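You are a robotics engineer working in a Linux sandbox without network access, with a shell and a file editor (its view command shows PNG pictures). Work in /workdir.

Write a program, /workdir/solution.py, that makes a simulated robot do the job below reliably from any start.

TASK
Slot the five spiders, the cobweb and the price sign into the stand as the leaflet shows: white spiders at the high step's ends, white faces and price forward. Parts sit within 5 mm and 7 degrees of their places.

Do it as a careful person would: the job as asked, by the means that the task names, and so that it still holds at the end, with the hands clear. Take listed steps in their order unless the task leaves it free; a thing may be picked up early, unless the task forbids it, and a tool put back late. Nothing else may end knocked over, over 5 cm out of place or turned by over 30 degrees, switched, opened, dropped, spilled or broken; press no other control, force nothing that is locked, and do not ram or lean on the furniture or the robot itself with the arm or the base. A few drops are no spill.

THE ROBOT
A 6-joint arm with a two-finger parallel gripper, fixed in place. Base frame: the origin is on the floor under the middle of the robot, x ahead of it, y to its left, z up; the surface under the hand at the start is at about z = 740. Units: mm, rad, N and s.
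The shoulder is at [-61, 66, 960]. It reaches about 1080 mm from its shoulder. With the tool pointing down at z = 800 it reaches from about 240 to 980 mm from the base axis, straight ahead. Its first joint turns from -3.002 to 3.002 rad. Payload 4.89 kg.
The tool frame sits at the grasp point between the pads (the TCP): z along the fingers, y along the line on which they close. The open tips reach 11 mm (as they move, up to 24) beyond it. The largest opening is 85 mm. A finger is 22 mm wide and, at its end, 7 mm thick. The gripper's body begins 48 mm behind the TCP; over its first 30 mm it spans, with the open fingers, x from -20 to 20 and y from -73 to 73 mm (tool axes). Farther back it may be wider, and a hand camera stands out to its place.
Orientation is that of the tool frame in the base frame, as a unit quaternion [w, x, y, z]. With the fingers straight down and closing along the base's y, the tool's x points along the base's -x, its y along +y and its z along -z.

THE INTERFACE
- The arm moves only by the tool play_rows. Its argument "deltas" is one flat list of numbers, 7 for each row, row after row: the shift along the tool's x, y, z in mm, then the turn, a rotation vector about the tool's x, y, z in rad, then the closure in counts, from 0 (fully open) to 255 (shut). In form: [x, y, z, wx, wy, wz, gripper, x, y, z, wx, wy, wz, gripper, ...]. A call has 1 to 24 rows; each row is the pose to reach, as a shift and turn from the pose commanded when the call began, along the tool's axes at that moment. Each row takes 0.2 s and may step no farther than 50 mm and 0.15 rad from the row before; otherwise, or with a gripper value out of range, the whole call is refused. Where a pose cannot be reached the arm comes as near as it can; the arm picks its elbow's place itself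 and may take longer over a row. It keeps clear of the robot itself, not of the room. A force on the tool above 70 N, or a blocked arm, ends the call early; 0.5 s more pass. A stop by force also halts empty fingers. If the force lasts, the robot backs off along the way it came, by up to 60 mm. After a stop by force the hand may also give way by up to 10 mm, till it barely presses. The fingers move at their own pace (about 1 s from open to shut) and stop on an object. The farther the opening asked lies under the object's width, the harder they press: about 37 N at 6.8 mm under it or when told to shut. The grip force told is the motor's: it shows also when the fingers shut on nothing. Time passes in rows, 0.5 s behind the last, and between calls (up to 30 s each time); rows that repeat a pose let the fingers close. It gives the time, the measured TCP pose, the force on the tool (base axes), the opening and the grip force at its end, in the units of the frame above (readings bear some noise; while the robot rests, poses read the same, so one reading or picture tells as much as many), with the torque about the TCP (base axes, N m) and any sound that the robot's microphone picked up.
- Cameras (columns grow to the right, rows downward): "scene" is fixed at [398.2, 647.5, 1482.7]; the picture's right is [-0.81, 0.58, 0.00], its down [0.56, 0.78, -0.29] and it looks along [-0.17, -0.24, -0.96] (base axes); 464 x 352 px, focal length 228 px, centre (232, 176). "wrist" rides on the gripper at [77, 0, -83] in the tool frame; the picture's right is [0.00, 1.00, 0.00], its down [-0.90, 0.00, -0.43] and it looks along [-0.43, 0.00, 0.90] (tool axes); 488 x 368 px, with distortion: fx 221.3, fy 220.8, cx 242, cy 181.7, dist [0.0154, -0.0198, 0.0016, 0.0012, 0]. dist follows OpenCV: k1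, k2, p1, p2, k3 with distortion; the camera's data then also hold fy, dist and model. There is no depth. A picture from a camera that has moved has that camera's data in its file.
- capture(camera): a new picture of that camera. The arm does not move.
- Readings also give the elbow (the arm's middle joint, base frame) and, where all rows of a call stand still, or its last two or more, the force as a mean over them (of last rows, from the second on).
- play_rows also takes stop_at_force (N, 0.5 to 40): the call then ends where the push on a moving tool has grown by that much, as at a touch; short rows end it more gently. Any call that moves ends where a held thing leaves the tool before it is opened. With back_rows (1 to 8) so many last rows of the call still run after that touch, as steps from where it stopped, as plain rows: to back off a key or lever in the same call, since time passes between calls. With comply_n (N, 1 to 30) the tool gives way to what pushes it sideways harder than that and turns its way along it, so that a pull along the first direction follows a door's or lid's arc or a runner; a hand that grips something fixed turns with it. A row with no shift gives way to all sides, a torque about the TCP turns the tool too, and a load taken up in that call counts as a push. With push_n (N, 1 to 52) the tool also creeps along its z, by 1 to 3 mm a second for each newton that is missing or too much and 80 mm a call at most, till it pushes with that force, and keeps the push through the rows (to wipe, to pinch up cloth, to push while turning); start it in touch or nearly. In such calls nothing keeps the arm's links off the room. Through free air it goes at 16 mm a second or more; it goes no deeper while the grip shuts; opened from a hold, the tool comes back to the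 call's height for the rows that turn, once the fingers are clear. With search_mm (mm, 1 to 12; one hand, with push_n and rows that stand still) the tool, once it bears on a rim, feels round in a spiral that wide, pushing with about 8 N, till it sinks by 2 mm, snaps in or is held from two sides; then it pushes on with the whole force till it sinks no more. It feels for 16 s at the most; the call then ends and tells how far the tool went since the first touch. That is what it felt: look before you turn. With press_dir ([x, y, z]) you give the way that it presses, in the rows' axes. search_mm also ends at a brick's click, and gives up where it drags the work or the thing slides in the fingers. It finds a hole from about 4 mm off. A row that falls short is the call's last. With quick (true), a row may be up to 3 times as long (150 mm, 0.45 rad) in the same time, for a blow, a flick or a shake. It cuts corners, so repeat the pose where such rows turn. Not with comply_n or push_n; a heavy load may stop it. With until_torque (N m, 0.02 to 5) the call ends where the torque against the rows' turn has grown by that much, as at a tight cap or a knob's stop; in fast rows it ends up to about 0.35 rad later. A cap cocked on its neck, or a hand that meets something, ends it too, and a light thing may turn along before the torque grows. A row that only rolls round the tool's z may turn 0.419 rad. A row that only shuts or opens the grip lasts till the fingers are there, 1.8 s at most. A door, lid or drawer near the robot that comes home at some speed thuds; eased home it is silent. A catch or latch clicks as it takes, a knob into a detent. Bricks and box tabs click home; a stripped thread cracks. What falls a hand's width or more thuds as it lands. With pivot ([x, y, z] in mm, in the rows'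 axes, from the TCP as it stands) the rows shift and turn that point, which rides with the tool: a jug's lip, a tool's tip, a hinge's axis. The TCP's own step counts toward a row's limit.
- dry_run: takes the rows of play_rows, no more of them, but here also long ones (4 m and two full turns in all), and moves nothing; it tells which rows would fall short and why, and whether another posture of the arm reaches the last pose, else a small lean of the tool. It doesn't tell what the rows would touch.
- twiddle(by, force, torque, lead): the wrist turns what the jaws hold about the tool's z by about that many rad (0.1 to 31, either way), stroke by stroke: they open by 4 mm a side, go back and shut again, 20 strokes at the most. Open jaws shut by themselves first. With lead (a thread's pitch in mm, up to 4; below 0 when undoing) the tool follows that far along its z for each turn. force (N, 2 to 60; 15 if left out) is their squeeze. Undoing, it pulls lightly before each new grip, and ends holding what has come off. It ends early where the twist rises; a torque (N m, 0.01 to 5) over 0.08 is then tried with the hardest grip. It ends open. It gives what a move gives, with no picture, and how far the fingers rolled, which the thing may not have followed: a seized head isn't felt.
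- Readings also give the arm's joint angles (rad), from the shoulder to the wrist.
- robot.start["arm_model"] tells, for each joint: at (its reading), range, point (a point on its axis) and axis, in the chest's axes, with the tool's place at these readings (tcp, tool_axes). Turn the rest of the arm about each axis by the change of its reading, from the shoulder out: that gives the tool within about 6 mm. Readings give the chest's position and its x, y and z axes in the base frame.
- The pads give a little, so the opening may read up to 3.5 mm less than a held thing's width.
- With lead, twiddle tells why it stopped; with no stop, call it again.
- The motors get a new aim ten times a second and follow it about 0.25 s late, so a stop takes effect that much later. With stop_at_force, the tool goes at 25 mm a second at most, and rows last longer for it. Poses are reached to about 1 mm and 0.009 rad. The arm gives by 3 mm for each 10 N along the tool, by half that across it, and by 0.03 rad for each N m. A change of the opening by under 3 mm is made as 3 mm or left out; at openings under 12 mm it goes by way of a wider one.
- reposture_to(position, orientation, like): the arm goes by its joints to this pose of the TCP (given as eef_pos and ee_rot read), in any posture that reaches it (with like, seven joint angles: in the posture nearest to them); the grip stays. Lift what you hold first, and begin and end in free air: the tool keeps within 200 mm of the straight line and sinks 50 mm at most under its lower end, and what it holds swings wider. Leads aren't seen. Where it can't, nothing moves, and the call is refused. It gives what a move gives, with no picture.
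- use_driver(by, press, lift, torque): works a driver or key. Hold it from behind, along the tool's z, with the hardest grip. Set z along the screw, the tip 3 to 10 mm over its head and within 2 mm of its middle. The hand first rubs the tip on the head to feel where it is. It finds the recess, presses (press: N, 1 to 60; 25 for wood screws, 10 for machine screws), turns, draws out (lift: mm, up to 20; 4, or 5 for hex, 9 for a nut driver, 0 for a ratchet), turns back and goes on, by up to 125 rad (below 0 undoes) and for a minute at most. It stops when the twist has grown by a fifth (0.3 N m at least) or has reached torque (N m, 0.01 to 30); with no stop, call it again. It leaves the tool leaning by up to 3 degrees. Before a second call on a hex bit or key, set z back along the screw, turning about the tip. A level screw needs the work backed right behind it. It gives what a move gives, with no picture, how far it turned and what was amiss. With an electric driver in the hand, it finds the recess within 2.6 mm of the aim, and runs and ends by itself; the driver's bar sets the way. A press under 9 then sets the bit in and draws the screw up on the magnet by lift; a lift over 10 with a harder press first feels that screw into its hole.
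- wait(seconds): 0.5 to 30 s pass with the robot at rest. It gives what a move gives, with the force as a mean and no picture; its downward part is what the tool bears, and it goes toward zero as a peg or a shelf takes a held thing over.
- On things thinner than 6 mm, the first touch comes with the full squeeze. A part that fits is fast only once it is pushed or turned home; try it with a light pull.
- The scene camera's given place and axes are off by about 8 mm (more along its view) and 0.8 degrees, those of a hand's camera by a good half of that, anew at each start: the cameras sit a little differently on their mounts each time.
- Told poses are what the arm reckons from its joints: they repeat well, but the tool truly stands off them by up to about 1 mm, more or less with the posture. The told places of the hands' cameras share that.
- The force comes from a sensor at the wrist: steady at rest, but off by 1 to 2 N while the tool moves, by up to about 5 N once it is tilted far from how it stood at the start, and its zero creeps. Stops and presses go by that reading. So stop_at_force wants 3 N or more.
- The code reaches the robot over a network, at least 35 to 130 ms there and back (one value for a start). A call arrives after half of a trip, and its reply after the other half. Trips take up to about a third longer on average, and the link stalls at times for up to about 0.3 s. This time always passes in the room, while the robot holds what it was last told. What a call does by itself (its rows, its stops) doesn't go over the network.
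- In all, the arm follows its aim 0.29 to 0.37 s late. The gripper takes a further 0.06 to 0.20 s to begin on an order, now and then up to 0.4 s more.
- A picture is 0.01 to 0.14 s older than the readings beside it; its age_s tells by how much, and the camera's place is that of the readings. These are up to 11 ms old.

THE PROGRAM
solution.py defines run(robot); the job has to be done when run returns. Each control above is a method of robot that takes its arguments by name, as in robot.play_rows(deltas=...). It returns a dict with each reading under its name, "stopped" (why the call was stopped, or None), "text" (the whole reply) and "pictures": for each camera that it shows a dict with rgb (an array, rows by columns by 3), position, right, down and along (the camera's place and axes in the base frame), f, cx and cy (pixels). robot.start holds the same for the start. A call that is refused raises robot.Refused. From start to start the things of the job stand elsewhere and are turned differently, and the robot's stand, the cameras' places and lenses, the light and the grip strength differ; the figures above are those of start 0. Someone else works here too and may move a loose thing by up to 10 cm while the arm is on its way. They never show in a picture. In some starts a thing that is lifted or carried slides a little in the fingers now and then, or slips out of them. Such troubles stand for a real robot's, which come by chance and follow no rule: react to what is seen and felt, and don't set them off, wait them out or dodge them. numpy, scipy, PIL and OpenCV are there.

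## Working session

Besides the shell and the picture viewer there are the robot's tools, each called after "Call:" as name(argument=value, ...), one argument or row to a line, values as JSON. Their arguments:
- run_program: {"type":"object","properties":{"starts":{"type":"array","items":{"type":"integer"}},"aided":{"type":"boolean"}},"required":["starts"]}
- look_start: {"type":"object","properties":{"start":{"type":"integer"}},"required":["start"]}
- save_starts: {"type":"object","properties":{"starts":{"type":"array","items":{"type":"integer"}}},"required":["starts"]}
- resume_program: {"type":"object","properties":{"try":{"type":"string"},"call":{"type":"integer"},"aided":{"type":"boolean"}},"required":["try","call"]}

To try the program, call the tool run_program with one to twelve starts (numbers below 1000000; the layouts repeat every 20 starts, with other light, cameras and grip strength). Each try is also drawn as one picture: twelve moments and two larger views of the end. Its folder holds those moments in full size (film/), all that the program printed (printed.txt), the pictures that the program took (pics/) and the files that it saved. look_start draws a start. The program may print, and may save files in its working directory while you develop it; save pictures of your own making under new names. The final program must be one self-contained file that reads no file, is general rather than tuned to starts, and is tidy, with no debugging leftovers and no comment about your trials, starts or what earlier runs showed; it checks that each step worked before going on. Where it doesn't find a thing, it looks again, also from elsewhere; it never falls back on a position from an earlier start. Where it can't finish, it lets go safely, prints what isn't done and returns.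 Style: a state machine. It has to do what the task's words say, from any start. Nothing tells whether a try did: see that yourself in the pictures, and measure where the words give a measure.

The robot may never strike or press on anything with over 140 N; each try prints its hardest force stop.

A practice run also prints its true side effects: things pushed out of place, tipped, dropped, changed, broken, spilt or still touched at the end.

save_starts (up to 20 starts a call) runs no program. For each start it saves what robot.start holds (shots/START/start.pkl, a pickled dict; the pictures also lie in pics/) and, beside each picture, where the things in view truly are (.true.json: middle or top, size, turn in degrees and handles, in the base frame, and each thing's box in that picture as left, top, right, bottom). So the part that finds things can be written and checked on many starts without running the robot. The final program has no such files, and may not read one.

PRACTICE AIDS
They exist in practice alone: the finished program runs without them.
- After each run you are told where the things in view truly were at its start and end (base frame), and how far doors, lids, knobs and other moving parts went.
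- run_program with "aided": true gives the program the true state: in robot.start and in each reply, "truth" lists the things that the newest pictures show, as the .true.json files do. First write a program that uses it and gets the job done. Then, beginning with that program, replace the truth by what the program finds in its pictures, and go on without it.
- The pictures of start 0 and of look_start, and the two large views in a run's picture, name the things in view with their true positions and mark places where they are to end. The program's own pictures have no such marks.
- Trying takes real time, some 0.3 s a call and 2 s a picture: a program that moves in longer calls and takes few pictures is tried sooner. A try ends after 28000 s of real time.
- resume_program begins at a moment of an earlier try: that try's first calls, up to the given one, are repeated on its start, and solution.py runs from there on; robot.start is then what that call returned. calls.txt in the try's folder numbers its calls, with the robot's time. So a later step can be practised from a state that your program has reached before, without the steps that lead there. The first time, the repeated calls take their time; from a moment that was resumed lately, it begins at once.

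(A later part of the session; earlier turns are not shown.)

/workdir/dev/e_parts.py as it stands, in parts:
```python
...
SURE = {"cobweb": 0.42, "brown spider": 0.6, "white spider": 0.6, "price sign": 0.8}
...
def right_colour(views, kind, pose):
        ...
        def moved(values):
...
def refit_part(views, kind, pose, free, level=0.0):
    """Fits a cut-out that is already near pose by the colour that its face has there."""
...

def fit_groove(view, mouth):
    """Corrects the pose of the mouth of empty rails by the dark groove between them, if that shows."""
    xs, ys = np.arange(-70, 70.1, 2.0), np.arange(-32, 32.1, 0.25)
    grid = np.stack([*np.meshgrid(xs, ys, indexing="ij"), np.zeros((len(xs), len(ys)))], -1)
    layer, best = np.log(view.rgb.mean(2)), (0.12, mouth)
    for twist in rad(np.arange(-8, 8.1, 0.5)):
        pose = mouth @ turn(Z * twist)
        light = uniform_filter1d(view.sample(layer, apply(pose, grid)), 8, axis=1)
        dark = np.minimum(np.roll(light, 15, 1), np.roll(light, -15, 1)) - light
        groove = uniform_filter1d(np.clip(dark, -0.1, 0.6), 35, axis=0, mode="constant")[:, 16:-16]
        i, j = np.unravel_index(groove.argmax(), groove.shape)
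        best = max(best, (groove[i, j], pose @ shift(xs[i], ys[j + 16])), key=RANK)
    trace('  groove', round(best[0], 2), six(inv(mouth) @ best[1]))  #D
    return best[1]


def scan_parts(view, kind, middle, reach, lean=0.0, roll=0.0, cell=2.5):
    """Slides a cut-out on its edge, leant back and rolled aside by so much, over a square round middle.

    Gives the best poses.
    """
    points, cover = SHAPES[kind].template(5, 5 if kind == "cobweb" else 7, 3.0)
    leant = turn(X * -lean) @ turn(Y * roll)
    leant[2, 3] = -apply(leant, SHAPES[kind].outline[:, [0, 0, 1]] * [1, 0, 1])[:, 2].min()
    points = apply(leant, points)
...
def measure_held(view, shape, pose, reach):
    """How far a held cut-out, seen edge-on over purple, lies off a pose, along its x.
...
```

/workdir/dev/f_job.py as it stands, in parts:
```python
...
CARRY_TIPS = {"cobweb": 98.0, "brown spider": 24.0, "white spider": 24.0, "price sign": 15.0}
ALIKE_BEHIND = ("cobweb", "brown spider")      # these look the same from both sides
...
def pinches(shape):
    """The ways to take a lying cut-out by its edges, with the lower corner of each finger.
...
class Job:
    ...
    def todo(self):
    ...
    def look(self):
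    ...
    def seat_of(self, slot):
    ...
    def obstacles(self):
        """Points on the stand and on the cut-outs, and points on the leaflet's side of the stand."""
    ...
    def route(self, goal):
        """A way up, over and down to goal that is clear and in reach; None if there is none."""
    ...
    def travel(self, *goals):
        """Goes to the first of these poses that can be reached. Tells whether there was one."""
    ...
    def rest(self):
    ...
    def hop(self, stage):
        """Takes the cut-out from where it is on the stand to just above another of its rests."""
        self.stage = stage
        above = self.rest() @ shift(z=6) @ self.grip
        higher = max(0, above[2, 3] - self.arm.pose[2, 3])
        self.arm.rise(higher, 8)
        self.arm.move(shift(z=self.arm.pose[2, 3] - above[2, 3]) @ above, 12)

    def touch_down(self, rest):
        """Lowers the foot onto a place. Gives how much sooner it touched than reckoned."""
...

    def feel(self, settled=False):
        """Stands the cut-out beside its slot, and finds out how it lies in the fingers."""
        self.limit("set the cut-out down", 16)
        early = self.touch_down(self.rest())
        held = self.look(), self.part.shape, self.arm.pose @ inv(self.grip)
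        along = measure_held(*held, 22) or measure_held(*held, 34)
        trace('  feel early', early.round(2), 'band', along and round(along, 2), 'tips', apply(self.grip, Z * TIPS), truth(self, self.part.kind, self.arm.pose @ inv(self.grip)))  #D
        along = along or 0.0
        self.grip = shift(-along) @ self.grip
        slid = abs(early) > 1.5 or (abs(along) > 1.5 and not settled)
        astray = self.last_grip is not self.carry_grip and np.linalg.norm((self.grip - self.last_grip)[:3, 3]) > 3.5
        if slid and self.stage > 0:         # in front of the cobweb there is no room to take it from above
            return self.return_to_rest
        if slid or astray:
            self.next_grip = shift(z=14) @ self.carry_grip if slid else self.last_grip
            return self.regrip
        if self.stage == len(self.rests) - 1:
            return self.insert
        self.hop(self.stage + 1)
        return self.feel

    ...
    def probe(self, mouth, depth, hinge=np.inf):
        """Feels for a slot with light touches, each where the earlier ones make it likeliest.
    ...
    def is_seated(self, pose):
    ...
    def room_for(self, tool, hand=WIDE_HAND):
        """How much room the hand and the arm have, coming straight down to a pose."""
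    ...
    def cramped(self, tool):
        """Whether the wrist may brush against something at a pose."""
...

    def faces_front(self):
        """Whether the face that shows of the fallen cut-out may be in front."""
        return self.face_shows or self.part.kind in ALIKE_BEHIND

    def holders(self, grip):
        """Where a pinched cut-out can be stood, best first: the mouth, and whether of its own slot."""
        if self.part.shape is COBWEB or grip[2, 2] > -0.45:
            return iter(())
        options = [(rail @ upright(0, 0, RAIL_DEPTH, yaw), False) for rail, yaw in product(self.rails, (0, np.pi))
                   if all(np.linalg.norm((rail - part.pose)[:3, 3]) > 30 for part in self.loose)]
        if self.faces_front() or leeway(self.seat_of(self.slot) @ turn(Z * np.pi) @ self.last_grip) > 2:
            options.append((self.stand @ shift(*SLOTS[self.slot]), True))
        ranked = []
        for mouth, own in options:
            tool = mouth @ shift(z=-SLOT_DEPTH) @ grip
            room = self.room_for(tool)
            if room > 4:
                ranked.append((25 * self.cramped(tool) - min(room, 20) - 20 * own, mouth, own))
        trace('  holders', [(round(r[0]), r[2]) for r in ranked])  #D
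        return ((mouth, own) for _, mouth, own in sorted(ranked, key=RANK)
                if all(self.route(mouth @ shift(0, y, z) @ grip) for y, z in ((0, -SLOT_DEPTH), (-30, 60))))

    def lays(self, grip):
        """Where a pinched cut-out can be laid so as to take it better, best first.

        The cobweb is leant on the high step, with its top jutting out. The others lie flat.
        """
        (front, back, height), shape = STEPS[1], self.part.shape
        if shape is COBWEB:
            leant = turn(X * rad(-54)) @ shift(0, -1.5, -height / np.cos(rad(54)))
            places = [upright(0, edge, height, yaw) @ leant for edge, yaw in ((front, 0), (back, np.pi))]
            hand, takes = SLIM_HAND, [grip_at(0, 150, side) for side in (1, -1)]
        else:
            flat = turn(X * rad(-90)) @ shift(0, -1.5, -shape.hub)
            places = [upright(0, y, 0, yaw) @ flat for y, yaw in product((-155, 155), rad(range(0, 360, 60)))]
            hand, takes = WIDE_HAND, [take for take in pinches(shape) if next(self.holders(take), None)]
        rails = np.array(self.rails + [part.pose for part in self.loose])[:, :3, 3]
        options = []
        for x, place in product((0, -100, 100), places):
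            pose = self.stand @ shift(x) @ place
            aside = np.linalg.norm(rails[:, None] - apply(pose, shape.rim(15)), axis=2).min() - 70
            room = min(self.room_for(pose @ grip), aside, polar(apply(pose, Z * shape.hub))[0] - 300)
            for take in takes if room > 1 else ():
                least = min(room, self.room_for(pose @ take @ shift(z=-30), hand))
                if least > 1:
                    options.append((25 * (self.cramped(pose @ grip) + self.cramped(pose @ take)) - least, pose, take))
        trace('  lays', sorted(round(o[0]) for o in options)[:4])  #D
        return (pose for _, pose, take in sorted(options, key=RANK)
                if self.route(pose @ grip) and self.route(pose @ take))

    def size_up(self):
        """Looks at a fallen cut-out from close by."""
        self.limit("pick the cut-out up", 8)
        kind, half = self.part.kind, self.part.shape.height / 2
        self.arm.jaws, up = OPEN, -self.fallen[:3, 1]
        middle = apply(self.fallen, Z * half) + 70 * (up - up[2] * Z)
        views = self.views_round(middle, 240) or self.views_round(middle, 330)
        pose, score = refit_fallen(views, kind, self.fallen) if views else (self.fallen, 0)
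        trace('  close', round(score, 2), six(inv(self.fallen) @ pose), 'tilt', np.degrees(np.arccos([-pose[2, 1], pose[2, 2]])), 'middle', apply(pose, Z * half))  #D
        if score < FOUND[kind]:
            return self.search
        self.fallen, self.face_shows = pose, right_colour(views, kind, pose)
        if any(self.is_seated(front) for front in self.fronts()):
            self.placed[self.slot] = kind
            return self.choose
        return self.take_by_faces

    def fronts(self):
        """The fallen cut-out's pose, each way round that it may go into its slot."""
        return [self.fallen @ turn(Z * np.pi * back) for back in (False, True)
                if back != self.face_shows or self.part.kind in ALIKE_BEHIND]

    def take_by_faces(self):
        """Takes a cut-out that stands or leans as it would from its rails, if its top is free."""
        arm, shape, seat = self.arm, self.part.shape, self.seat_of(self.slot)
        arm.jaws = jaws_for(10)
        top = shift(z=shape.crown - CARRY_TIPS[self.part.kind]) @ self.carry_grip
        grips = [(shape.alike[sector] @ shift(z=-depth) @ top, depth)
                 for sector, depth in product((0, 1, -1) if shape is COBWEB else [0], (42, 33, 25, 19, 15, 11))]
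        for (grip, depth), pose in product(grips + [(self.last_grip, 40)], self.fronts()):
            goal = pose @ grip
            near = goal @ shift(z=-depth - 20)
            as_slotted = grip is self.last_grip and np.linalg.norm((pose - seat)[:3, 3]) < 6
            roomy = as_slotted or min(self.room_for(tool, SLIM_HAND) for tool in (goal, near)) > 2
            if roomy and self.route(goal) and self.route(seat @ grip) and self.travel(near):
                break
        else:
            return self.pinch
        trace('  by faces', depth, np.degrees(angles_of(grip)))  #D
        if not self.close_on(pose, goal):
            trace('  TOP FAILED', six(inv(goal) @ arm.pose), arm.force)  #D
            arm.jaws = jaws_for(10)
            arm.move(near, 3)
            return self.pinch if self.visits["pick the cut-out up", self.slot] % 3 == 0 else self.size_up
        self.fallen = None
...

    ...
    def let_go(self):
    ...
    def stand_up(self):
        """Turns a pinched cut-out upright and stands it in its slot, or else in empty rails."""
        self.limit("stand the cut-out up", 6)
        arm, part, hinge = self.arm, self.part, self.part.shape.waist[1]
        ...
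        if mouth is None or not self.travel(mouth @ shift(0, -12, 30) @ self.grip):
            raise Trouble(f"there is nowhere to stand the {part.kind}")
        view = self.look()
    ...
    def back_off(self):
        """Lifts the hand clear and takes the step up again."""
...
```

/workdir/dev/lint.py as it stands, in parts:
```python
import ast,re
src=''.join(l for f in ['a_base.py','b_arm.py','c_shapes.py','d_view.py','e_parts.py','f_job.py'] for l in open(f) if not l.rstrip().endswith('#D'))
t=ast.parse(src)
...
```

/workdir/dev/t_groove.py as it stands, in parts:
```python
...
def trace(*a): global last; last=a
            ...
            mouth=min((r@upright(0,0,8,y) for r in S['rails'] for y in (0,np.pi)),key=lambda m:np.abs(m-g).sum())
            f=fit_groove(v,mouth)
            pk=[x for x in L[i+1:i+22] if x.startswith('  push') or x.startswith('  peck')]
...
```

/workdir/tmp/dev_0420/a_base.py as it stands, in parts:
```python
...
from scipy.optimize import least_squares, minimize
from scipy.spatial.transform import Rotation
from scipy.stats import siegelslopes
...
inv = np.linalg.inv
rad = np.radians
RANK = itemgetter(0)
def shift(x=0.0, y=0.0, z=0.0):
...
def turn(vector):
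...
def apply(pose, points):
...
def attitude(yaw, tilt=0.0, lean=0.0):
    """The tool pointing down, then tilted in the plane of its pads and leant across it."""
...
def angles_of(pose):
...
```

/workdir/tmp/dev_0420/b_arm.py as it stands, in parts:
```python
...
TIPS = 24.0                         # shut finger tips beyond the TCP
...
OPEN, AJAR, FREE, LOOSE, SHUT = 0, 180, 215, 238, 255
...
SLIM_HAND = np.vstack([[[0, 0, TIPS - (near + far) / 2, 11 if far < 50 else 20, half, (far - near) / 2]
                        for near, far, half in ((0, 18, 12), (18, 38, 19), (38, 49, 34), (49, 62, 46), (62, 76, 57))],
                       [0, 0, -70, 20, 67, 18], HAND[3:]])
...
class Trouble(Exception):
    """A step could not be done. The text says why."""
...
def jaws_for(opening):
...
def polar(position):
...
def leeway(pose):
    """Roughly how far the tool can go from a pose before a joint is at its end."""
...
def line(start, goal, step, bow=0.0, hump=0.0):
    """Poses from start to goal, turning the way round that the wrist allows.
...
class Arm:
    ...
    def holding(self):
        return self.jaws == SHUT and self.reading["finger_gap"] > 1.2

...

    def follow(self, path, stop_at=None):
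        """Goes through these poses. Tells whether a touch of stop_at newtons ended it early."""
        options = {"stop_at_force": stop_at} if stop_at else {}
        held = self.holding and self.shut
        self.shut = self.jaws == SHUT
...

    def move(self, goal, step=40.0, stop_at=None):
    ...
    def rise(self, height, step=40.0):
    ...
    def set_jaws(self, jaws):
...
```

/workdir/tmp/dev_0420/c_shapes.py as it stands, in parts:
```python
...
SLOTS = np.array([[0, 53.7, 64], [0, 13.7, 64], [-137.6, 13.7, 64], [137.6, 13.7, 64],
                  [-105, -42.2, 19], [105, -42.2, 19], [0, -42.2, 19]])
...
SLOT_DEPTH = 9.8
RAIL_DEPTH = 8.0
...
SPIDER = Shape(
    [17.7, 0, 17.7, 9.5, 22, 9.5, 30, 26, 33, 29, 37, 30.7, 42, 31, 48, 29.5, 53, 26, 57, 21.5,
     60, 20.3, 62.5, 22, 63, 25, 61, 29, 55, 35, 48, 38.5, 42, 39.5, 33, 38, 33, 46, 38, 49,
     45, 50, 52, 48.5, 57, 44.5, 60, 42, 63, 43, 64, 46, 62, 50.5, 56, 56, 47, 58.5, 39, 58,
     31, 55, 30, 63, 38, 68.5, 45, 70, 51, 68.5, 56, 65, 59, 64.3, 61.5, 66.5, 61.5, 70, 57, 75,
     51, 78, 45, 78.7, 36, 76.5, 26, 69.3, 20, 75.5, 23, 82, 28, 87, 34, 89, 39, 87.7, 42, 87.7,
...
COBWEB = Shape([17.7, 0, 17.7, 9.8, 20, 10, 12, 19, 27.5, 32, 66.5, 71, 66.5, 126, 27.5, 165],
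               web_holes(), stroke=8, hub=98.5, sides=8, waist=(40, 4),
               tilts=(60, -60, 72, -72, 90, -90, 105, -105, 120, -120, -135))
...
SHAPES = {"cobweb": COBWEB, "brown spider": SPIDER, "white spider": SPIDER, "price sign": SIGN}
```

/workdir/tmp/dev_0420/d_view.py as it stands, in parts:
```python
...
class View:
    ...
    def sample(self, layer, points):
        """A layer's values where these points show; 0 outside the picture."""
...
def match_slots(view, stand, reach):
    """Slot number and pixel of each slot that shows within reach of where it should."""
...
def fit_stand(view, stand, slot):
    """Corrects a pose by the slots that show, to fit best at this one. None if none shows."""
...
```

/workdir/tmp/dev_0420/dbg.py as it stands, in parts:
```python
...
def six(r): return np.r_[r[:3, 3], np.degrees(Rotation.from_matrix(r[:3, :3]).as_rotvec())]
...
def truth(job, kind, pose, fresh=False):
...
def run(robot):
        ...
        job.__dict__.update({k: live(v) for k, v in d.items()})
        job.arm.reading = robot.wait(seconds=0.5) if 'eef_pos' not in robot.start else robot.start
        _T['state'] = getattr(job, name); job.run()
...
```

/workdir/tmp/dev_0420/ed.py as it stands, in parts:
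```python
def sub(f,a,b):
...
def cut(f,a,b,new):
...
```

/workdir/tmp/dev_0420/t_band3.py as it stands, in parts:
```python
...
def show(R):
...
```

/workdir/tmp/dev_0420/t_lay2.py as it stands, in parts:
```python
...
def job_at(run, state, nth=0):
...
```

View /workdir/tmp/a.png

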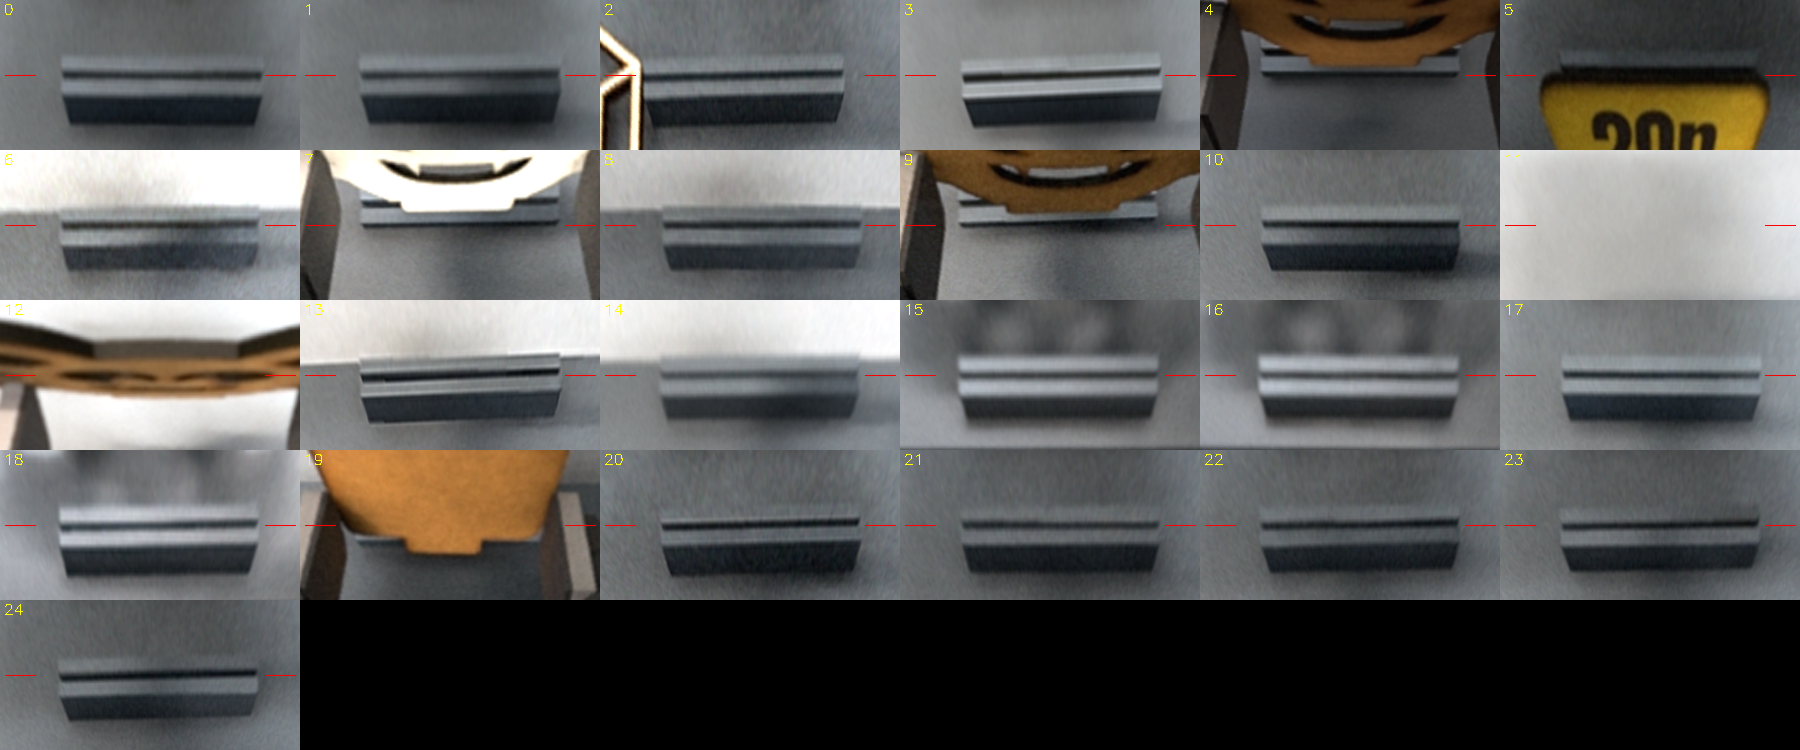

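```bash
cd /workdir/dev; cat > /tmp/e1.py <<'EOF'
from ed import *
cut('e_parts.py','def fit_groove(','def scan_parts(','''def fit_groove(view, mouth):
    """Corrects the pose of empty rails' mouth by their dark groove and front. None if these do not show."""
    xs, ys = np.arange(-70, 70.1, 2.0), np.arange(-40, 40.1, 0.25)
    grid = np.stack([*np.meshgrid(xs, ys, indexing="ij"), np.zeros((len(xs), len(ys)))], -1)
    layer, best = np.log(view.rgb.mean(2)), (0.3, None)
    for twist in rad(np.arange(-8, 8.1, 0.5)):
        pose = mouth @ turn(Z * twist)
        light = uniform_filter1d(view.sample(layer, apply(pose, grid)), 8, axis=1)
        far, near, front = (np.roll(light, round(-4 * y), 1) for y in (4, -4, -9.5))
        match = np.tanh(np.minimum(far, near) - light) + 0.4 * np.tanh(2 * (near - front))
        match = uniform_filter1d(match, 39, axis=0, mode="constant")[:, 42:-42]
        i, j = np.unravel_index(match.argmax(), match.shape)
        best = max(best, (match[i, j], pose @ shift(xs[i], ys[j + 42])), key=RANK)
    trace('  groove', round(best[0], 2), np.zeros(6) if best[1] is None else six(inv(mouth) @ best[1]))  #D
    return best[1]


''')
sub('a_base.py','from scipy.spatial.transform','from scipy.spatial import KDTree\nfrom scipy.spatial.transform')
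sub('b_arm.py','''    def follow(self, path, stop_at=None):
        """Goes through these poses. Tells whether a touch of stop_at newtons ended it early."""
        options = {"stop_at_force": stop_at} if stop_at else {}
''','''    def follow(self, path, stop_at=None, **options):
        """Goes through these poses. Tells whether a touch of stop_at newtons ended it early."""
        if stop_at:
            options["stop_at_force"] = stop_at
''')
# the stand, seen again at the rest; no band from the side
cut(J,'''    def feel(self, settled=False):''','''        if slid and self.stage > 0:''','''    def look_along(self):
        """Looks down on the cut-out at its rest: how far it lies off, and whether the stand has moved."""
        view = self.look()
        stand = fit_stand(view, self.stand, self.slot)
        if len(match_slots(view, self.stand, 6)) > 1 and np.linalg.norm(apply(stand - self.stand, SLOTS[self.slot])) > 1.5:
            trace('  STAND MOVED', six(inv(self.stand) @ stand))  #D
            self.stand = stand
        held = view, self.part.shape, self.arm.pose @ inv(self.grip)
        return measure_held(*held, 22) or measure_held(*held, 34) or 0.0

    def feel(self, settled=False):
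        """Stands the cut-out beside its slot, and finds out how it lies in the fingers."""
        self.limit("set the cut-out down", 16)
        early = self.touch_down(self.rest())
        tilted = abs(angles_of(self.grip)[1]) > 0.2
        along = 0.0 if tilted else self.look_along()
        trace('  feel early', early.round(2), 'band', round(along, 2) or None, 'tips', apply(self.grip, Z * TIPS), '' if tilted else truth(self, self.part.kind, self.arm.pose @ inv(self.grip)))  #D
        self.grip = shift(-along) @ self.grip
        off = np.linalg.norm((self.grip - self.last_grip)[:3, 3]) > 3.5
        slid = abs(early) > 1.5 or (abs(along) > 1.5 and not settled) or (tilted and off)
        astray = off and self.last_grip is not self.carry_grip
''')
sub(J,'''        if len(match_slots(view, self.stand, 6)) > 1 and np.linalg.norm(apply(stand - self.stand, SLOTS[self.slot])) > 1.5:
''','''        sure = len(match_slots(view, self.stand, 6)) > 1
        if sure and np.linalg.norm(apply(stand - self.stand, SLOTS[self.slot])) > 1.5:
''')
sub(J,'''        self.arm.rise(higher, 8)
''','''        self.arm.rise(1.5 * higher, 8)      # over a step, with room to slide
''')
# holders
cut(J,'''    def holders(self, grip):''','''    def lays(self, grip):''','''    def face_grips(self, pose):
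        """The ways with room to take a cut-out at pose by its faces: the grip, and how deep it goes."""
        shape, in_slot = self.part.shape, np.linalg.norm((pose - self.seat_of(self.slot))[:3, 3]) < 6
        top = shift(z=shape.crown - CARRY_TIPS[self.part.kind]) @ self.carry_grip
        grips = [(shape.alike[sector] @ shift(z=-depth) @ top, depth)
                 for sector, depth in product((0, 1, -1) if shape is COBWEB else [0], (42, 33, 25, 19, 15, 11))]
        for grip, depth in grips + [(self.last_grip, 40)]:
            tools = pose @ grip, pose @ grip @ shift(z=-depth - 20)
            as_slotted = in_slot and grip is self.last_grip and leeway(tools[0]) > 2
            if as_slotted or min(self.room_for(tool, SLIM_HAND) for tool in tools) > 2:
                yield grip, depth

    def holders(self, grip):
        """Where a pinched cut-out can be stood, best first: the mouth, and the rails if it is not a slot."""
        if self.part.shape is COBWEB or grip[2, 2] > -0.45:
            return iter(())
        places = [(self.stand @ shift(*SLOTS[slot]), None) for kind, slot in self.todo()
                  if SHAPES[kind] is self.part.shape]
        places += [(rail @ shift(z=RAIL_DEPTH), rail) for rail in self.rails
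                   if all(np.linalg.norm((rail - part.pose)[:3, 3]) > 30 for part in self.loose)]
        ranked = []
        for (place, rail), yaw in product(places, (0, np.pi)):
            mouth = place @ turn(Z * yaw)
            foot = mouth @ shift(z=-SLOT_DEPTH)
            room, done = self.room_for(foot @ grip), any(map(self.is_seated, self.fronts(foot)))
            if room > 4 and (done or rail is not None or any(any(self.face_grips(way)) for way in self.fronts(foot))):
                cost = 25 * self.cramped(foot @ grip) - min(room, 20) - 20 * done - 10 * (rail is None)
                ranked.append((cost, mouth, rail))
        trace('  holders', [(round(r[0]), r[2] is None) for r in sorted(ranked, key=RANK)[:5]])  #D
        return ((mouth, rail) for _, mouth, rail in sorted(ranked, key=RANK)
                if all(self.route(mouth @ shift(0, y, z) @ grip) for y, z in ((0, -SLOT_DEPTH), (-30, 60))))

''')
cut(J,'''    def faces_front(self):''','''    def face_grips(''','''    def fronts(self, pose):
        """A pose of the fallen cut-out, each way round that it may go into its slot."""
        return [pose @ turn(Z * np.pi * back) for back in (False, True)
                if back != self.face_shows or self.part.kind in ALIKE_BEHIND]

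''')
sub(J,'''        if any(self.is_seated(front) for front in self.fronts()):''','''        if any(map(self.is_seated, self.fronts(pose))):''')
cut(J,'''    def fronts(self):''','''        trace('  by faces\'''','''    def take_by_faces(self):
        """Takes a cut-out that stands or leans as it would from its rails, if its top is free."""
        arm = self.arm
        arm.jaws = jaws_for(10)
        ways = [(pose, *way) for pose in self.fronts(self.fallen) for way in self.face_grips(pose)]
        for pose, grip, depth in sorted(ways, key=lambda way: 100 * abs(way[1][0, 2]) - way[2]):
            goal, near = pose @ grip, pose @ grip @ shift(z=-depth - 20)
            if self.route(goal) and self.route(self.seat_of(self.slot) @ grip) and self.travel(near):
                break
        else:
            return self.pinch
''')
sub(J,'''        else:
            return self.put_off
''','''        else:
            return self.drag
''')
sub(J,'''        arm.move(pose @ shift(y=-12) @ self.grip, 3)
''','''        arm.rise(15, 3)
''')
sub(J,'''    def put_off(self):''','''    def drags(self):
        """The ways to draw the fallen cut-out toward free table, best first: the tool on it, and the shift."""
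        pose, shape, face = self.fallen, self.part.shape, -self.fallen[:3, 1]
        rim, hub = apply(pose, shape.rim(6)), apply(pose, Z * shape.hub)
        rails = [apply(rail, np.outer(range(-40, 41, 10), X) + Z * RAIL_DEPTH) for rail in self.rails]
        things = np.vstack([self.obstacles()[0], *rails])
        every = KDTree(things[:, :2])
        higher = KDTree(things[things[:, 2] > rim[:, 2].min() + 4, :2])
        options = []
        for bearing, length in product(rad(range(0, 360, 15)), (70, 120, 170)):
            way = turn(Z * bearing)[:3, 0]
            end = np.r_[(hub + way * length)[:2], self.table]
            gaps = np.array([higher.query((rim + way * step)[:, :2])[0].min() for step in range(5, length, 5)])
            room = min(every.query((rim + way * length)[:, :2])[0].min(), polar(end)[0] - 300, 50)
            room += min(self.room_for(shift(*end) @ attitude(polar(end)[1]) @ shift(z=-TIPS)), 30)
            options.append((np.maximum(8 - gaps, 0).sum() - room - 60 * way @ face + 0.1 * length, way, length))
        for cost, way, length in sorted(options, key=RANK)[:12]:
            ahead = way - face * (way @ face)
            spot = hub + 12 * ahead + 1.5 * face if face[2] > 0.6 else rim[rim[:, 2].argmax()]
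            tools = [shift(*spot) @ turn(np.cross(Z, way) * lean) @ attitude(yaw) @ shift(z=-TIPS)
                     for lean, yaw in product((0, 0.35), rad(range(0, 360, 30)))]
            rooms = [min(self.room_for(shift(*way * step + Z * 6) @ tool, SLIM_HAND)
                         for step in np.linspace(0, length, 5)) for tool in tools]
            trace('  drags', round(cost), way, length, round(max(rooms)))  #D
            for number in np.argsort(-np.minimum(rooms, 25), kind="stable")[:3]:
                if rooms[number] > 5:
                    yield tools[number], way * length

    def drag(self):
        """Draws a cut-out that the open hand cannot get at into the open, under the shut finger tips."""
        arm = self.arm
        if self.count("drag") > 2:
            return self.put_off
        arm.set_jaws(SHUT)
        for tool, way in self.drags():
            if self.route(shift(*way) @ tool) and self.travel(shift(z=25) @ tool):
                break
        else:
            return self.put_off
        if arm.move(shift(z=-8) @ tool, 2, stop_at=3):
            trace('  on it', six(inv(tool) @ arm.pose), arm.force)  #D
            for _ in range(3):
                arm.follow(line(arm.pose, shift(*way / 3) @ arm.pose, 2.5), push_n=4)
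                trace('  dragged', (arm.pose - tool)[:3, 3], arm.force)  #D
            self.fallen = shift(*way) @ self.fallen
        arm.rise(40, 8)
        return self.search

    def put_off(self):''')
sub(J,'''    def limit(self, what, most):
        key = what, self.slot
        self.visits[key] = self.visits.get(key, 0) + 1
        if self.visits[key] > most:
''','''    def count(self, what):
        """Counts one more try at something, for this slot."""
        self.visits[what, self.slot] += 1
        return self.visits[what, self.slot]

    def limit(self, what, most):
        if self.count(what) > most:
''')
sub(J,'self.visits, self.setbacks = {}, 0','self.visits, self.setbacks = Counter(), 0')
sub('a_base.py','from contextlib','from collections import Counter\nfrom contextlib')
sub(J,'''            return self.pinch if self.visits["pick the cut-out up", self.slot] % 3 == 0 else self.size_up''','''            return self.size_up if self.count("take it by its faces") % 2 else self.pinch''')
cut(J,'''    def stand_up(self):''','''    def back_off(self):''','''    def stand_up(self):
        """Turns a pinched cut-out upright and stands it in its slot, or else in another or in empty rails."""
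        self.limit("stand the cut-out up", 10)
        arm, part, hinge = self.arm, self.part, self.part.shape.waist[1]
        mouth, rail = next(self.holders(self.grip), (None, None))
        if mouth is None or not self.travel(mouth @ shift(0, -6, 45) @ self.grip):
            raise Trouble(f"there is nowhere to stand the {part.kind}")
        view = self.look()
        pose, score = refit_part([view], part.kind, arm.pose @ inv(self.grip), (0, 2, 4), hinge)
        trace('  in hand', rail is None, round(score, 2), six(self.grip @ inv(arm.pose) @ pose), truth(self, part.kind, pose), arm.reading['finger_gap'])  #D
        if score > SURE[part.kind] - 0.1:
            self.grip = inv(pose) @ arm.pose
        self.face_shows = right_colour([view], part.kind, pose)
        depth, sunk, askew = SLOT_DEPTH, 0, np.eye(4)
        if rail is not None:
            corner = shift(part.shape.outline[0, 0])
            depth, sunk, askew = RAIL_DEPTH, RAIL_DEPTH, corner @ turn(Y * 0.12) @ inv(corner)     # corner first
            mouth = fit_groove(view, mouth)
            if mouth is None:
                self.rails = [other for other in self.rails if other is not rail]
                return self.stand_up
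        arm.move(mouth @ shift(0, -12, 8 - sunk) @ self.grip, 6)
        self.touch_down(mouth @ shift(0, -12, -sunk))
        arm.rise(3 + sunk, 4)
        if not self.probe(mouth @ askew, depth, hinge):
            arm.rise(15, 6)
            return self.stand_up
        arm.move(arm.pose @ inv(askew @ self.grip) @ self.grip, 2, stop_at=8)
        trace('  stood', six(inv(mouth) @ arm.pose @ inv(self.grip)), arm.force)  #D
        self.let_go()
        self.fallen = mouth @ shift(z=-depth)
        for step, way in ((4, [0, -15, 6]), (12, [0, -15, 60])):
            arm.move(shift(*mouth[:3, :3] @ way) @ arm.pose, step)
        if rail is not None:
            part.pose = self.fronts(self.fallen)[0]
            self.loose.append(part)
            return self.choose
        if not any(map(self.is_seated, self.fronts(self.fallen))):      # the wrong slot, or back to front
            return self.take_by_faces
        self.placed[self.slot], self.fallen = part.kind, None
        return self.check

''')
sub('dbg.py',"        job.arm.reading = robot.wait","        job.visits = Counter(job.visits)\n        job.arm.reading = robot.wait")
EOF
PYTHONPATH=. python /tmp/e1.py; python lint.py; sed -i 's/f=fit_groove(v,mouth)/f=fit_groove(v,mouth); f=mouth if f is None else f/' t_groove.py; python t_groove.py | cut -c1-60 | paste - -; cat > /tmp/t.py <<'EOF'
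__name__='x'
exec(open('t_lay2.py').read())
j=job_at('045_start1000','pinch')
for g in pinches(SPIDER)[:6]: list(j.holders(g))
for run,n in (('045_start1004',2),('041_start120',0),('041_start124',0),('041_start130',-1)):
    j=job_at(run,'pinch',n); t=time.time(); print(run,j.part.kind,j.fallen[:3,3],j.fallen[:3,1],'stand',j.stand[:3,3],j.stand[:3,1]); r=next(j.drags(),None); print(r and (np.degrees(angles_of(r[0])),r[1]),time.time()-t)
EOF
python /tmp/t.py
```

```text
VAR drags cost
UNDEFINED set()
1731 lines
0 039_start80 v035 45 0.97 [-0.   1.   0.5] 7 > choose 2 t 4	1 039_start80 v048 45 0.76 [ 0.   0.5 -0.5] 2 > choose 3 t 6
2 039_start82 v079 45 1.08 [-2.  1.  0.] 3 > choose 2 t 1123	3 039_start88 v035 45 1.16 [-0.  -1.5  0. ] 3 > choose 2 t 4
4 039_start88 v069 -60 0.5 [0.  0.5 0. ] 4 > choose 5 t 1017	5 039_start89 v041 30 0.41 [-0.   8.8  0. ] 3 > choose 2 t 6
6 039_start95 v136 37 0.81 [-0. -1.  0.] 5 > choose 6 t 2049	7 040_start100 v079 -60 0.37 [20.8 13.   6. ] 5 > choose 3 t
8 040_start100 v219 37 0.97 [ 0.  0. -0.] 3 > choose 6 t 311	9 040_start101 v038 -59 0.42 [ 0.  -1.2  0. ] 2 > choose 1 t
10 040_start101 v054 45 0.97 [ 0. -1.  0.] 14 > stand_up 2 t	11 040_start102 v090 45 0.3 [0. 0. 0.] 0 > back_off 3 t 1370
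12 040_start102 v228 -60 0.3 [0. 0. 0.] 0 > back_off 5 t 316	13 040_start103 v143 37 1.18 [0.  2.5 0. ] 3 > choose 6 t 21
14 040_start104 v140 37 0.71 [ 0.   2.  -0.5] 7 > choose 6 t	15 040_start106 v075 37 0.98 [0. 0. 0.] 14 > stand_up 2 t 11
16 040_start106 v076 37 0.97 [0. 0. 0.] 14 > stand_up 2 t 11	17 041_start127 v046 45 1.01 [ 0.  -1.2 -0. ] 3   stood [-1.
18 041_start129 v050 45 1.03 [-0.   1.   0.5] 2   stood [-1.	19 041_start129 v090 -60 0.3 [0. 0. 0.] 0 > note_drop 6 t 12
20 042_start120 v058 45 1.1 [0.  1.2 0. ] 3   stood [-0.44  	21 045_start1000 v040 45 0.93 [ 0.  -1.5 -0. ] 10 > stand_up
22 045_start1000 v048 45 0.99 [ 0. -8. -0.] 2   stood [-1.18	23 045_start1000 v060 45 1.03 [  0.1 -13.2   0.5] 2   stood 
24 045_start1000 v072 45 1.14 [ -2.  -22.2  -0. ] 2   stood 	
  holders [(-19, False)]
  holders [(-22, True), (-20, False)]
  holders []
  holders [(-25, True), (-20, False), (-19, True)]
  holders []
  holders [(-20, False)]
045_start1004 price sign [347.22 395.48 761.45] [-0.01 -0.01 -1.  ] stand [394.9  449.12 740.82] [0.68 0.74 0.  ]
  drags -66 [-0.5  -0.87  0.  ] 120 7
(array([31.53, 17.54,  9.87]), array([ -60.  , -103.92,    0.  ])) 0.3650631904602051
041_start120 white spider [532.14 201.96 762.  ] [ 0.01  0.01 -1.  ] stand [332.58 474.05 739.8 ] [-0.83 -0.56  0.  ]
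  drags -38 [ 0.5  -0.87  0.  ] 170 10
(array([ -1.58, -10.34,  17.27]), array([  85.  , -147.22,    0.  ])) 0.4197707176208496
041_start124 cobweb [ 62.86 730.4  768.04] [ 0.16 -0.01 -0.99] stand [395.18 448.53 739.81] [0.68 0.74 0.  ]
  drags -70 [-0.5   0.87  0.  ] 70 51
(array([-0., -0.,  0.]), array([-35.  ,  60.62,   0.  ])) 0.35886621475219727
041_start130 price sign [304.58  25.33 797.56] [ 0.89  0.45 -0.11] stand [476.16 166.41 739.73] [ 0.54 -0.84  0.  ]
  drags -39 [ 0.26 -0.97  0.  ] 170 4
  drags -35 [ 0.5  -0.87  0.  ] 170 4
  drags -5 [ 0.5  -0.87  0.  ] 120 2
  drags 19 [ 0.71 -0.71  0.  ] 170 2
  drags 19 [ 0.26 -0.97  0.  ] 120 4
  drags 21 [-0. -1.  0.] 170 -3
  drags 37 [ 0.71 -0.71  0.  ] 120 0
  drags 45 [ 0.87 -0.5   0.  ] 170 0
  drags 48 [ 0.5  -0.87  0.  ] 70 2
  drags 61 [ 0.71 -0.71  0.  ] 70 0
  drags 63 [-0. -1.  0.] 120 -3
  drags 65 [ 0.26 -0.97  0.  ] 70 4
None 3.440488338470459
```

```bash
cd /workdir/dev; ls; wc -l a_base.py b_arm.py c_shapes.py d_view.py e_parts.py f_job.py dbg.py; cat a_base.py b_arm.py
```

```text
a_base.py
b_arm.py
c_shapes.py
cal.pkl
cases.pkl
d_view.py
dbg.py
e_collect.py
e_drop.py
e_parts.py
e_reach.py
e_swing.py
e_t.py
ed.py
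f_job.py
fallen.pkl
final.sh
lay.pkl
lg.sh
lint.py
load.py
mk.sh
rc.sh
res.sh
rs.sh
st.sh
t_ba.py
t_band.py
t_band2.py
t_band3.py
t_band4.py
t_cal.py
t_cal2.py
t_col.py
t_f2.py
t_fall.py
t_groove.py
t_hand.py
t_hold.py
t_k.py
t_lay.py
t_lay2.py
t_link.py
t_link2.py
t_r2.py
t_rail.py
t_res.py
t_room.py
t_route.py
t_scan.py
t_score.py
t_score2.py
t_score3.py
t_search.py
t_shape.py
t_sign.py
t_sim.py
t_web.py
t_web2.py
web.py
   66 a_base.py
  201 b_arm.py
   91 c_shapes.py
  197 d_view.py
  326 e_parts.py
  892 f_job.py
   71 dbg.py
 1844 total
"""Slots five spiders, a cobweb and a price sign into a stepped stand, in the leaflet's order.

Lengths are in mm, angles in rad, poses are 4x4 matrices in the base frame. The stand and the
cut-outs share one convention: x to the right seen from the front, y to the back, z up.
"""
from collections import Counter
from contextlib import suppress
from functools import lru_cache
from itertools import chain, islice, product
from operator import itemgetter

import cv2
import numpy as np
from scipy.ndimage import grey_closing, map_coordinates, maximum_filter1d, uniform_filter, uniform_filter1d
from scipy.optimize import least_squares, minimize
from scipy.spatial import KDTree
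from scipy.spatial.transform import Rotation
from scipy.stats import siegelslopes

# ---------------------------------------------------------------- geometry

X, Y, Z = np.eye(3)
inv = np.linalg.inv
rad = np.radians
RANK = itemgetter(0)


def shift(x=0.0, y=0.0, z=0.0):
    pose = np.eye(4)
    pose[:3, 3] = x, y, z
    return pose


def turn(vector):
    pose = np.eye(4)
    pose[:3, :3] = cv2.Rodrigues(np.array(vector, float))[0]
    return pose


def upright(x, y, z, yaw):
    return shift(x, y, z) @ turn(Z * yaw)


def apply(pose, points):
    return np.asarray(points, float) @ pose[:3, :3].T + pose[:3, 3]


def yaw_of(pose):
    return np.arctan2(-pose[0, 1], pose[1, 1])


def wrap(angle):
    return (angle + np.pi) % (2 * np.pi) - np.pi


def attitude(yaw, tilt=0.0, lean=0.0):
    """The tool pointing down, then tilted in the plane of its pads and leant across it."""
    return turn(Z * yaw) @ turn(X * lean) @ turn(Y * (np.pi - tilt))


def angles_of(pose):
    yaw, lean = yaw_of(pose), np.arcsin(pose[2, 1])
    along = attitude(yaw, 0, lean)[:3, :3].T @ pose[:3, 2]
    return np.array([yaw, np.arctan2(-along[0], along[2]), lean])


# ---------------------------------------------------------------- the arm

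TABLE = 740.0
TIPS = 24.0                         # shut finger tips beyond the TCP
SHOULDER = np.array([60.0, 0.0, 960.0])     # on the first joint's axis
ARM_FOLDED, ARM_LENGTH = 165.0, 805.0
WRIST_BACK, WRIST_ASIDE, WRIST_AHEAD = 242.0, 134.0, 100.0
CAMERA = shift(77, 0, -83) @ turn(Y * -0.4446) @ turn(Z * np.pi / 2)
OPEN, AJAR, FREE, LOOSE, SHUT = 0, 180, 215, 238, 255
HAND = np.array([                   # boxes round the hand in the tool frame: middle, half size
    [0, 0, 5, 11, 20, 19], [0, 0, -30, 20, 55, 18], [0, 0, -65, 20, 70, 20],
    [0, 0, -114, 40, 45, 36], [70, 0, -85, 38, 18, 25], [0, 0, -225, 55, 55, 80]], float)
SLIM_HAND = np.vstack([[[0, 0, TIPS - (near + far) / 2, 11 if far < 50 else 20, half, (far - near) / 2]
                        for near, far, half in ((0, 18, 12), (18, 38, 19), (38, 49, 34), (49, 62, 46), (62, 76, 57))],
                       [0, 0, -70, 20, 67, 18], HAND[3:]])
WIDE_HAND = np.vstack([[0, 0, -8, 11, 48, 10], [0, 0, -35, 15, 70, 17], [0, 0, -65, 20, 73, 20], HAND[3:]])


class Trouble(Exception):
    """A step could not be done. The text says why."""


class Dropped(Trouble):
    """The fingers lost what they held."""


def jaws_for(opening):
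    return round(SHUT - 3 * opening)


def tips_at(opening):
    """How far the finger tips reach beyond the TCP at an opening."""
    return np.sqrt(57.5 ** 2 - (opening / 2 - 5.7) ** 2) - 33


def polar(position):
    x, y = position[:2] - SHOULDER[:2]
    return np.hypot(x, y), np.arctan2(y, x)


def heading(pose):
    """The first joint's angle at a tool pose."""
    radius, bearing = polar(apply(pose, -Z * WRIST_BACK))
    return bearing - np.arcsin(min(1.0, WRIST_ASIDE / radius))


def wrist_roll(pose):
    """The last joint's angle at a tool pose. It cannot pass through half a turn."""
    across = turn(Z * heading(pose))[:3, 1]
    return np.arctan2(across @ pose[:3, 0], across @ pose[:3, 1])


def stretch(pose):
    """From the shoulder to the fourth joint at a tool pose: how far out, and how far up."""
    outward, across = turn(Z * heading(pose))[:3, :2].T
    ahead = np.cross(pose[:3, 2], across)
    joint = apply(pose, -Z * WRIST_BACK) - WRIST_AHEAD * ahead / np.linalg.norm(ahead) - SHOULDER
    return joint @ outward, joint[2]


def wrist_joints(pose):
    """The middles of the wrist's three joints at a tool pose."""
    outward, across = turn(Z * heading(pose))[:3, :2].T
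    fourth = SHOULDER + np.dot(stretch(pose), [outward, Z])
    return np.array([fourth, fourth + across * WRIST_ASIDE, apply(pose, -Z * WRIST_BACK)])


def within_reach(pose):
    """The pose, drawn toward the base as far as the stretched arm needs it."""
    out, up = stretch(pose)
    return shift(*turn(Z * heading(pose))[:3, 0] * min(0, np.sqrt(ARM_LENGTH ** 2 - up ** 2) - out)) @ pose


def leeway(pose):
    """Roughly how far the tool can go from a pose before a joint is at its end."""
    span = np.hypot(*stretch(pose))
    return min(span - ARM_FOLDED, ARM_LENGTH + 8 - span, 100 * (2.97 - abs(wrist_roll(pose))))


def line(start, goal, step, bow=0.0, hump=0.0):
    """Poses from start to goal, turning the way round that the wrist allows.

    The way is straight, or bowed away from the base and humped upward by so much.
    """
    first, last = (np.r_[pose[:3, 3], angles_of(pose)] for pose in (start, goal))
    for values, pose in ((first, start), (last, goal)):
        values[3] = heading(pose) + wrap(values[3] - heading(pose))
    change = last - first
    length = np.linalg.norm(change[:3]) + 3 * (abs(bow) + hump)
    count = int(max(length / step, np.abs(change[3:]).sum() / 0.12)) + 1
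    detour = apply(turn(Z * polar(first + change / 2)[1]), [bow, 0, hump])
    poses = []
    for share in np.arange(1, count + 1) / count:
        values = first + change * share
        poses.append(shift(*values[:3] + detour * np.sin(np.pi * share)) @ attitude(*values[3:]))
    return poses


def clearance(pose, boxes, points):
    """How near boxes that ride with the tool come to any of the points."""
    beyond = np.abs(apply(inv(pose), points)[:, None] - boxes[:, :3]) - boxes[:, 3:]
    return np.linalg.norm(np.maximum(beyond, 0), axis=2).min()


def lowest(pose, boxes):
    """How far down boxes that ride with the tool reach."""
    return (apply(pose, boxes[:, :3])[:, 2] - boxes[:, 3:] @ np.abs(pose[2, :3])).min()


def looking(eye, target, yaw):
    """The tool pose that puts the hand camera at eye, facing target."""
    along = (target - eye) / np.linalg.norm(target - eye)
    right = turn(Z * yaw)[:3, 1]
    right = right - along * (right @ along)
    right /= np.linalg.norm(right)
    camera = shift(*eye)
    camera[:3, :3] = np.column_stack([right, np.cross(along, right), along])
    return camera @ inv(CAMERA)


class Arm:
    def __init__(self, robot):
        self.robot = robot
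        self.reading = robot.start
        self.jaws, self.shut = OPEN, False

    @property
    def pose(self):
        w, x, y, z = self.reading["ee_rot"]
        return shift(*self.reading["eef_pos"]) @ turn(Rotation.from_quat([x, y, z, w]).as_rotvec())

    @property
    def force(self):
        return np.array(self.reading["wrist_force"])

    @property
    def holding(self):
        return self.jaws == SHUT and self.reading["finger_gap"] > 1.2

    def rows(self, poses):
        back, rows, before = inv(self.pose), [], np.zeros(3)
        for pose in poses:
            step = back @ pose
            vector = Rotation.from_matrix(step[:3, :3]).as_rotvec()
            if np.linalg.norm(vector - before) > np.pi:     # past half a turn: go on the same way round
                vector *= 1 - 2 * np.pi / np.linalg.norm(vector)
            rows += [*step[:3, 3], *vector, self.jaws]
            before = vector
        return [float(value) for value in rows]

    def can_follow(self, path):
        sparse = [path[i] for i in np.unique(np.linspace(0, len(path) - 1, 24).astype(int))]
        try:
            reply = self.robot.dry_run(deltas=self.rows(sparse))
            if reply.get("would fall short"): trace('  dry', reply['text'].replace('\n', ' | ')[17:120], sparse[-1][:3, 3].round())  #D
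            return not reply.get("would fall short")
        except self.robot.Refused:
            trace('  dry refused')  #D
            return False

    def follow(self, path, stop_at=None, **options):
        """Goes through these poses. Tells whether a touch of stop_at newtons ended it early."""
        if stop_at:
            options["stop_at_force"] = stop_at
        held = self.holding and self.shut
        self.shut = self.jaws == SHUT
        for part in np.array_split(path, -(-len(path) // 24)):
            try:
                self.reading = self.robot.play_rows(deltas=self.rows(part), **options)
            except self.robot.Refused as refusal:
                raise Trouble(f"a move was refused: {refusal}")
            stopped = self.reading["stopped"]
            if (held and not self.holding) or "left the tool" in (stopped or ""):
                raise Dropped("it slipped out of the fingers")
            if stopped and stop_at and "as was asked" in stopped:
                return True
            if stopped or "out of reach" in self.reading["text"]:
                trace('  !!', self.reading['text'].replace('\n', ' | '))  #D
                raise Trouble(stopped or "the arm fell short")
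        return False

    def move(self, goal, step=40.0, stop_at=None):
        return self.follow(line(self.pose, goal, step), stop_at)

    def rise(self, height, step=40.0):
        self.move(shift(z=height) @ self.pose, step)

    def set_jaws(self, jaws):
        self.jaws = jaws
        self.follow([self.pose])

    def load(self):
        """The upward force on the tool at rest, and the torque about the vertical."""
        self.follow([self.pose] * 3)
        return np.array([self.force[2], self.reading["torque"][2]])

    def picture(self):
        self.follow([self.pose])
        return self.robot.capture(camera="wrist")["pictures"]["wrist"]
```

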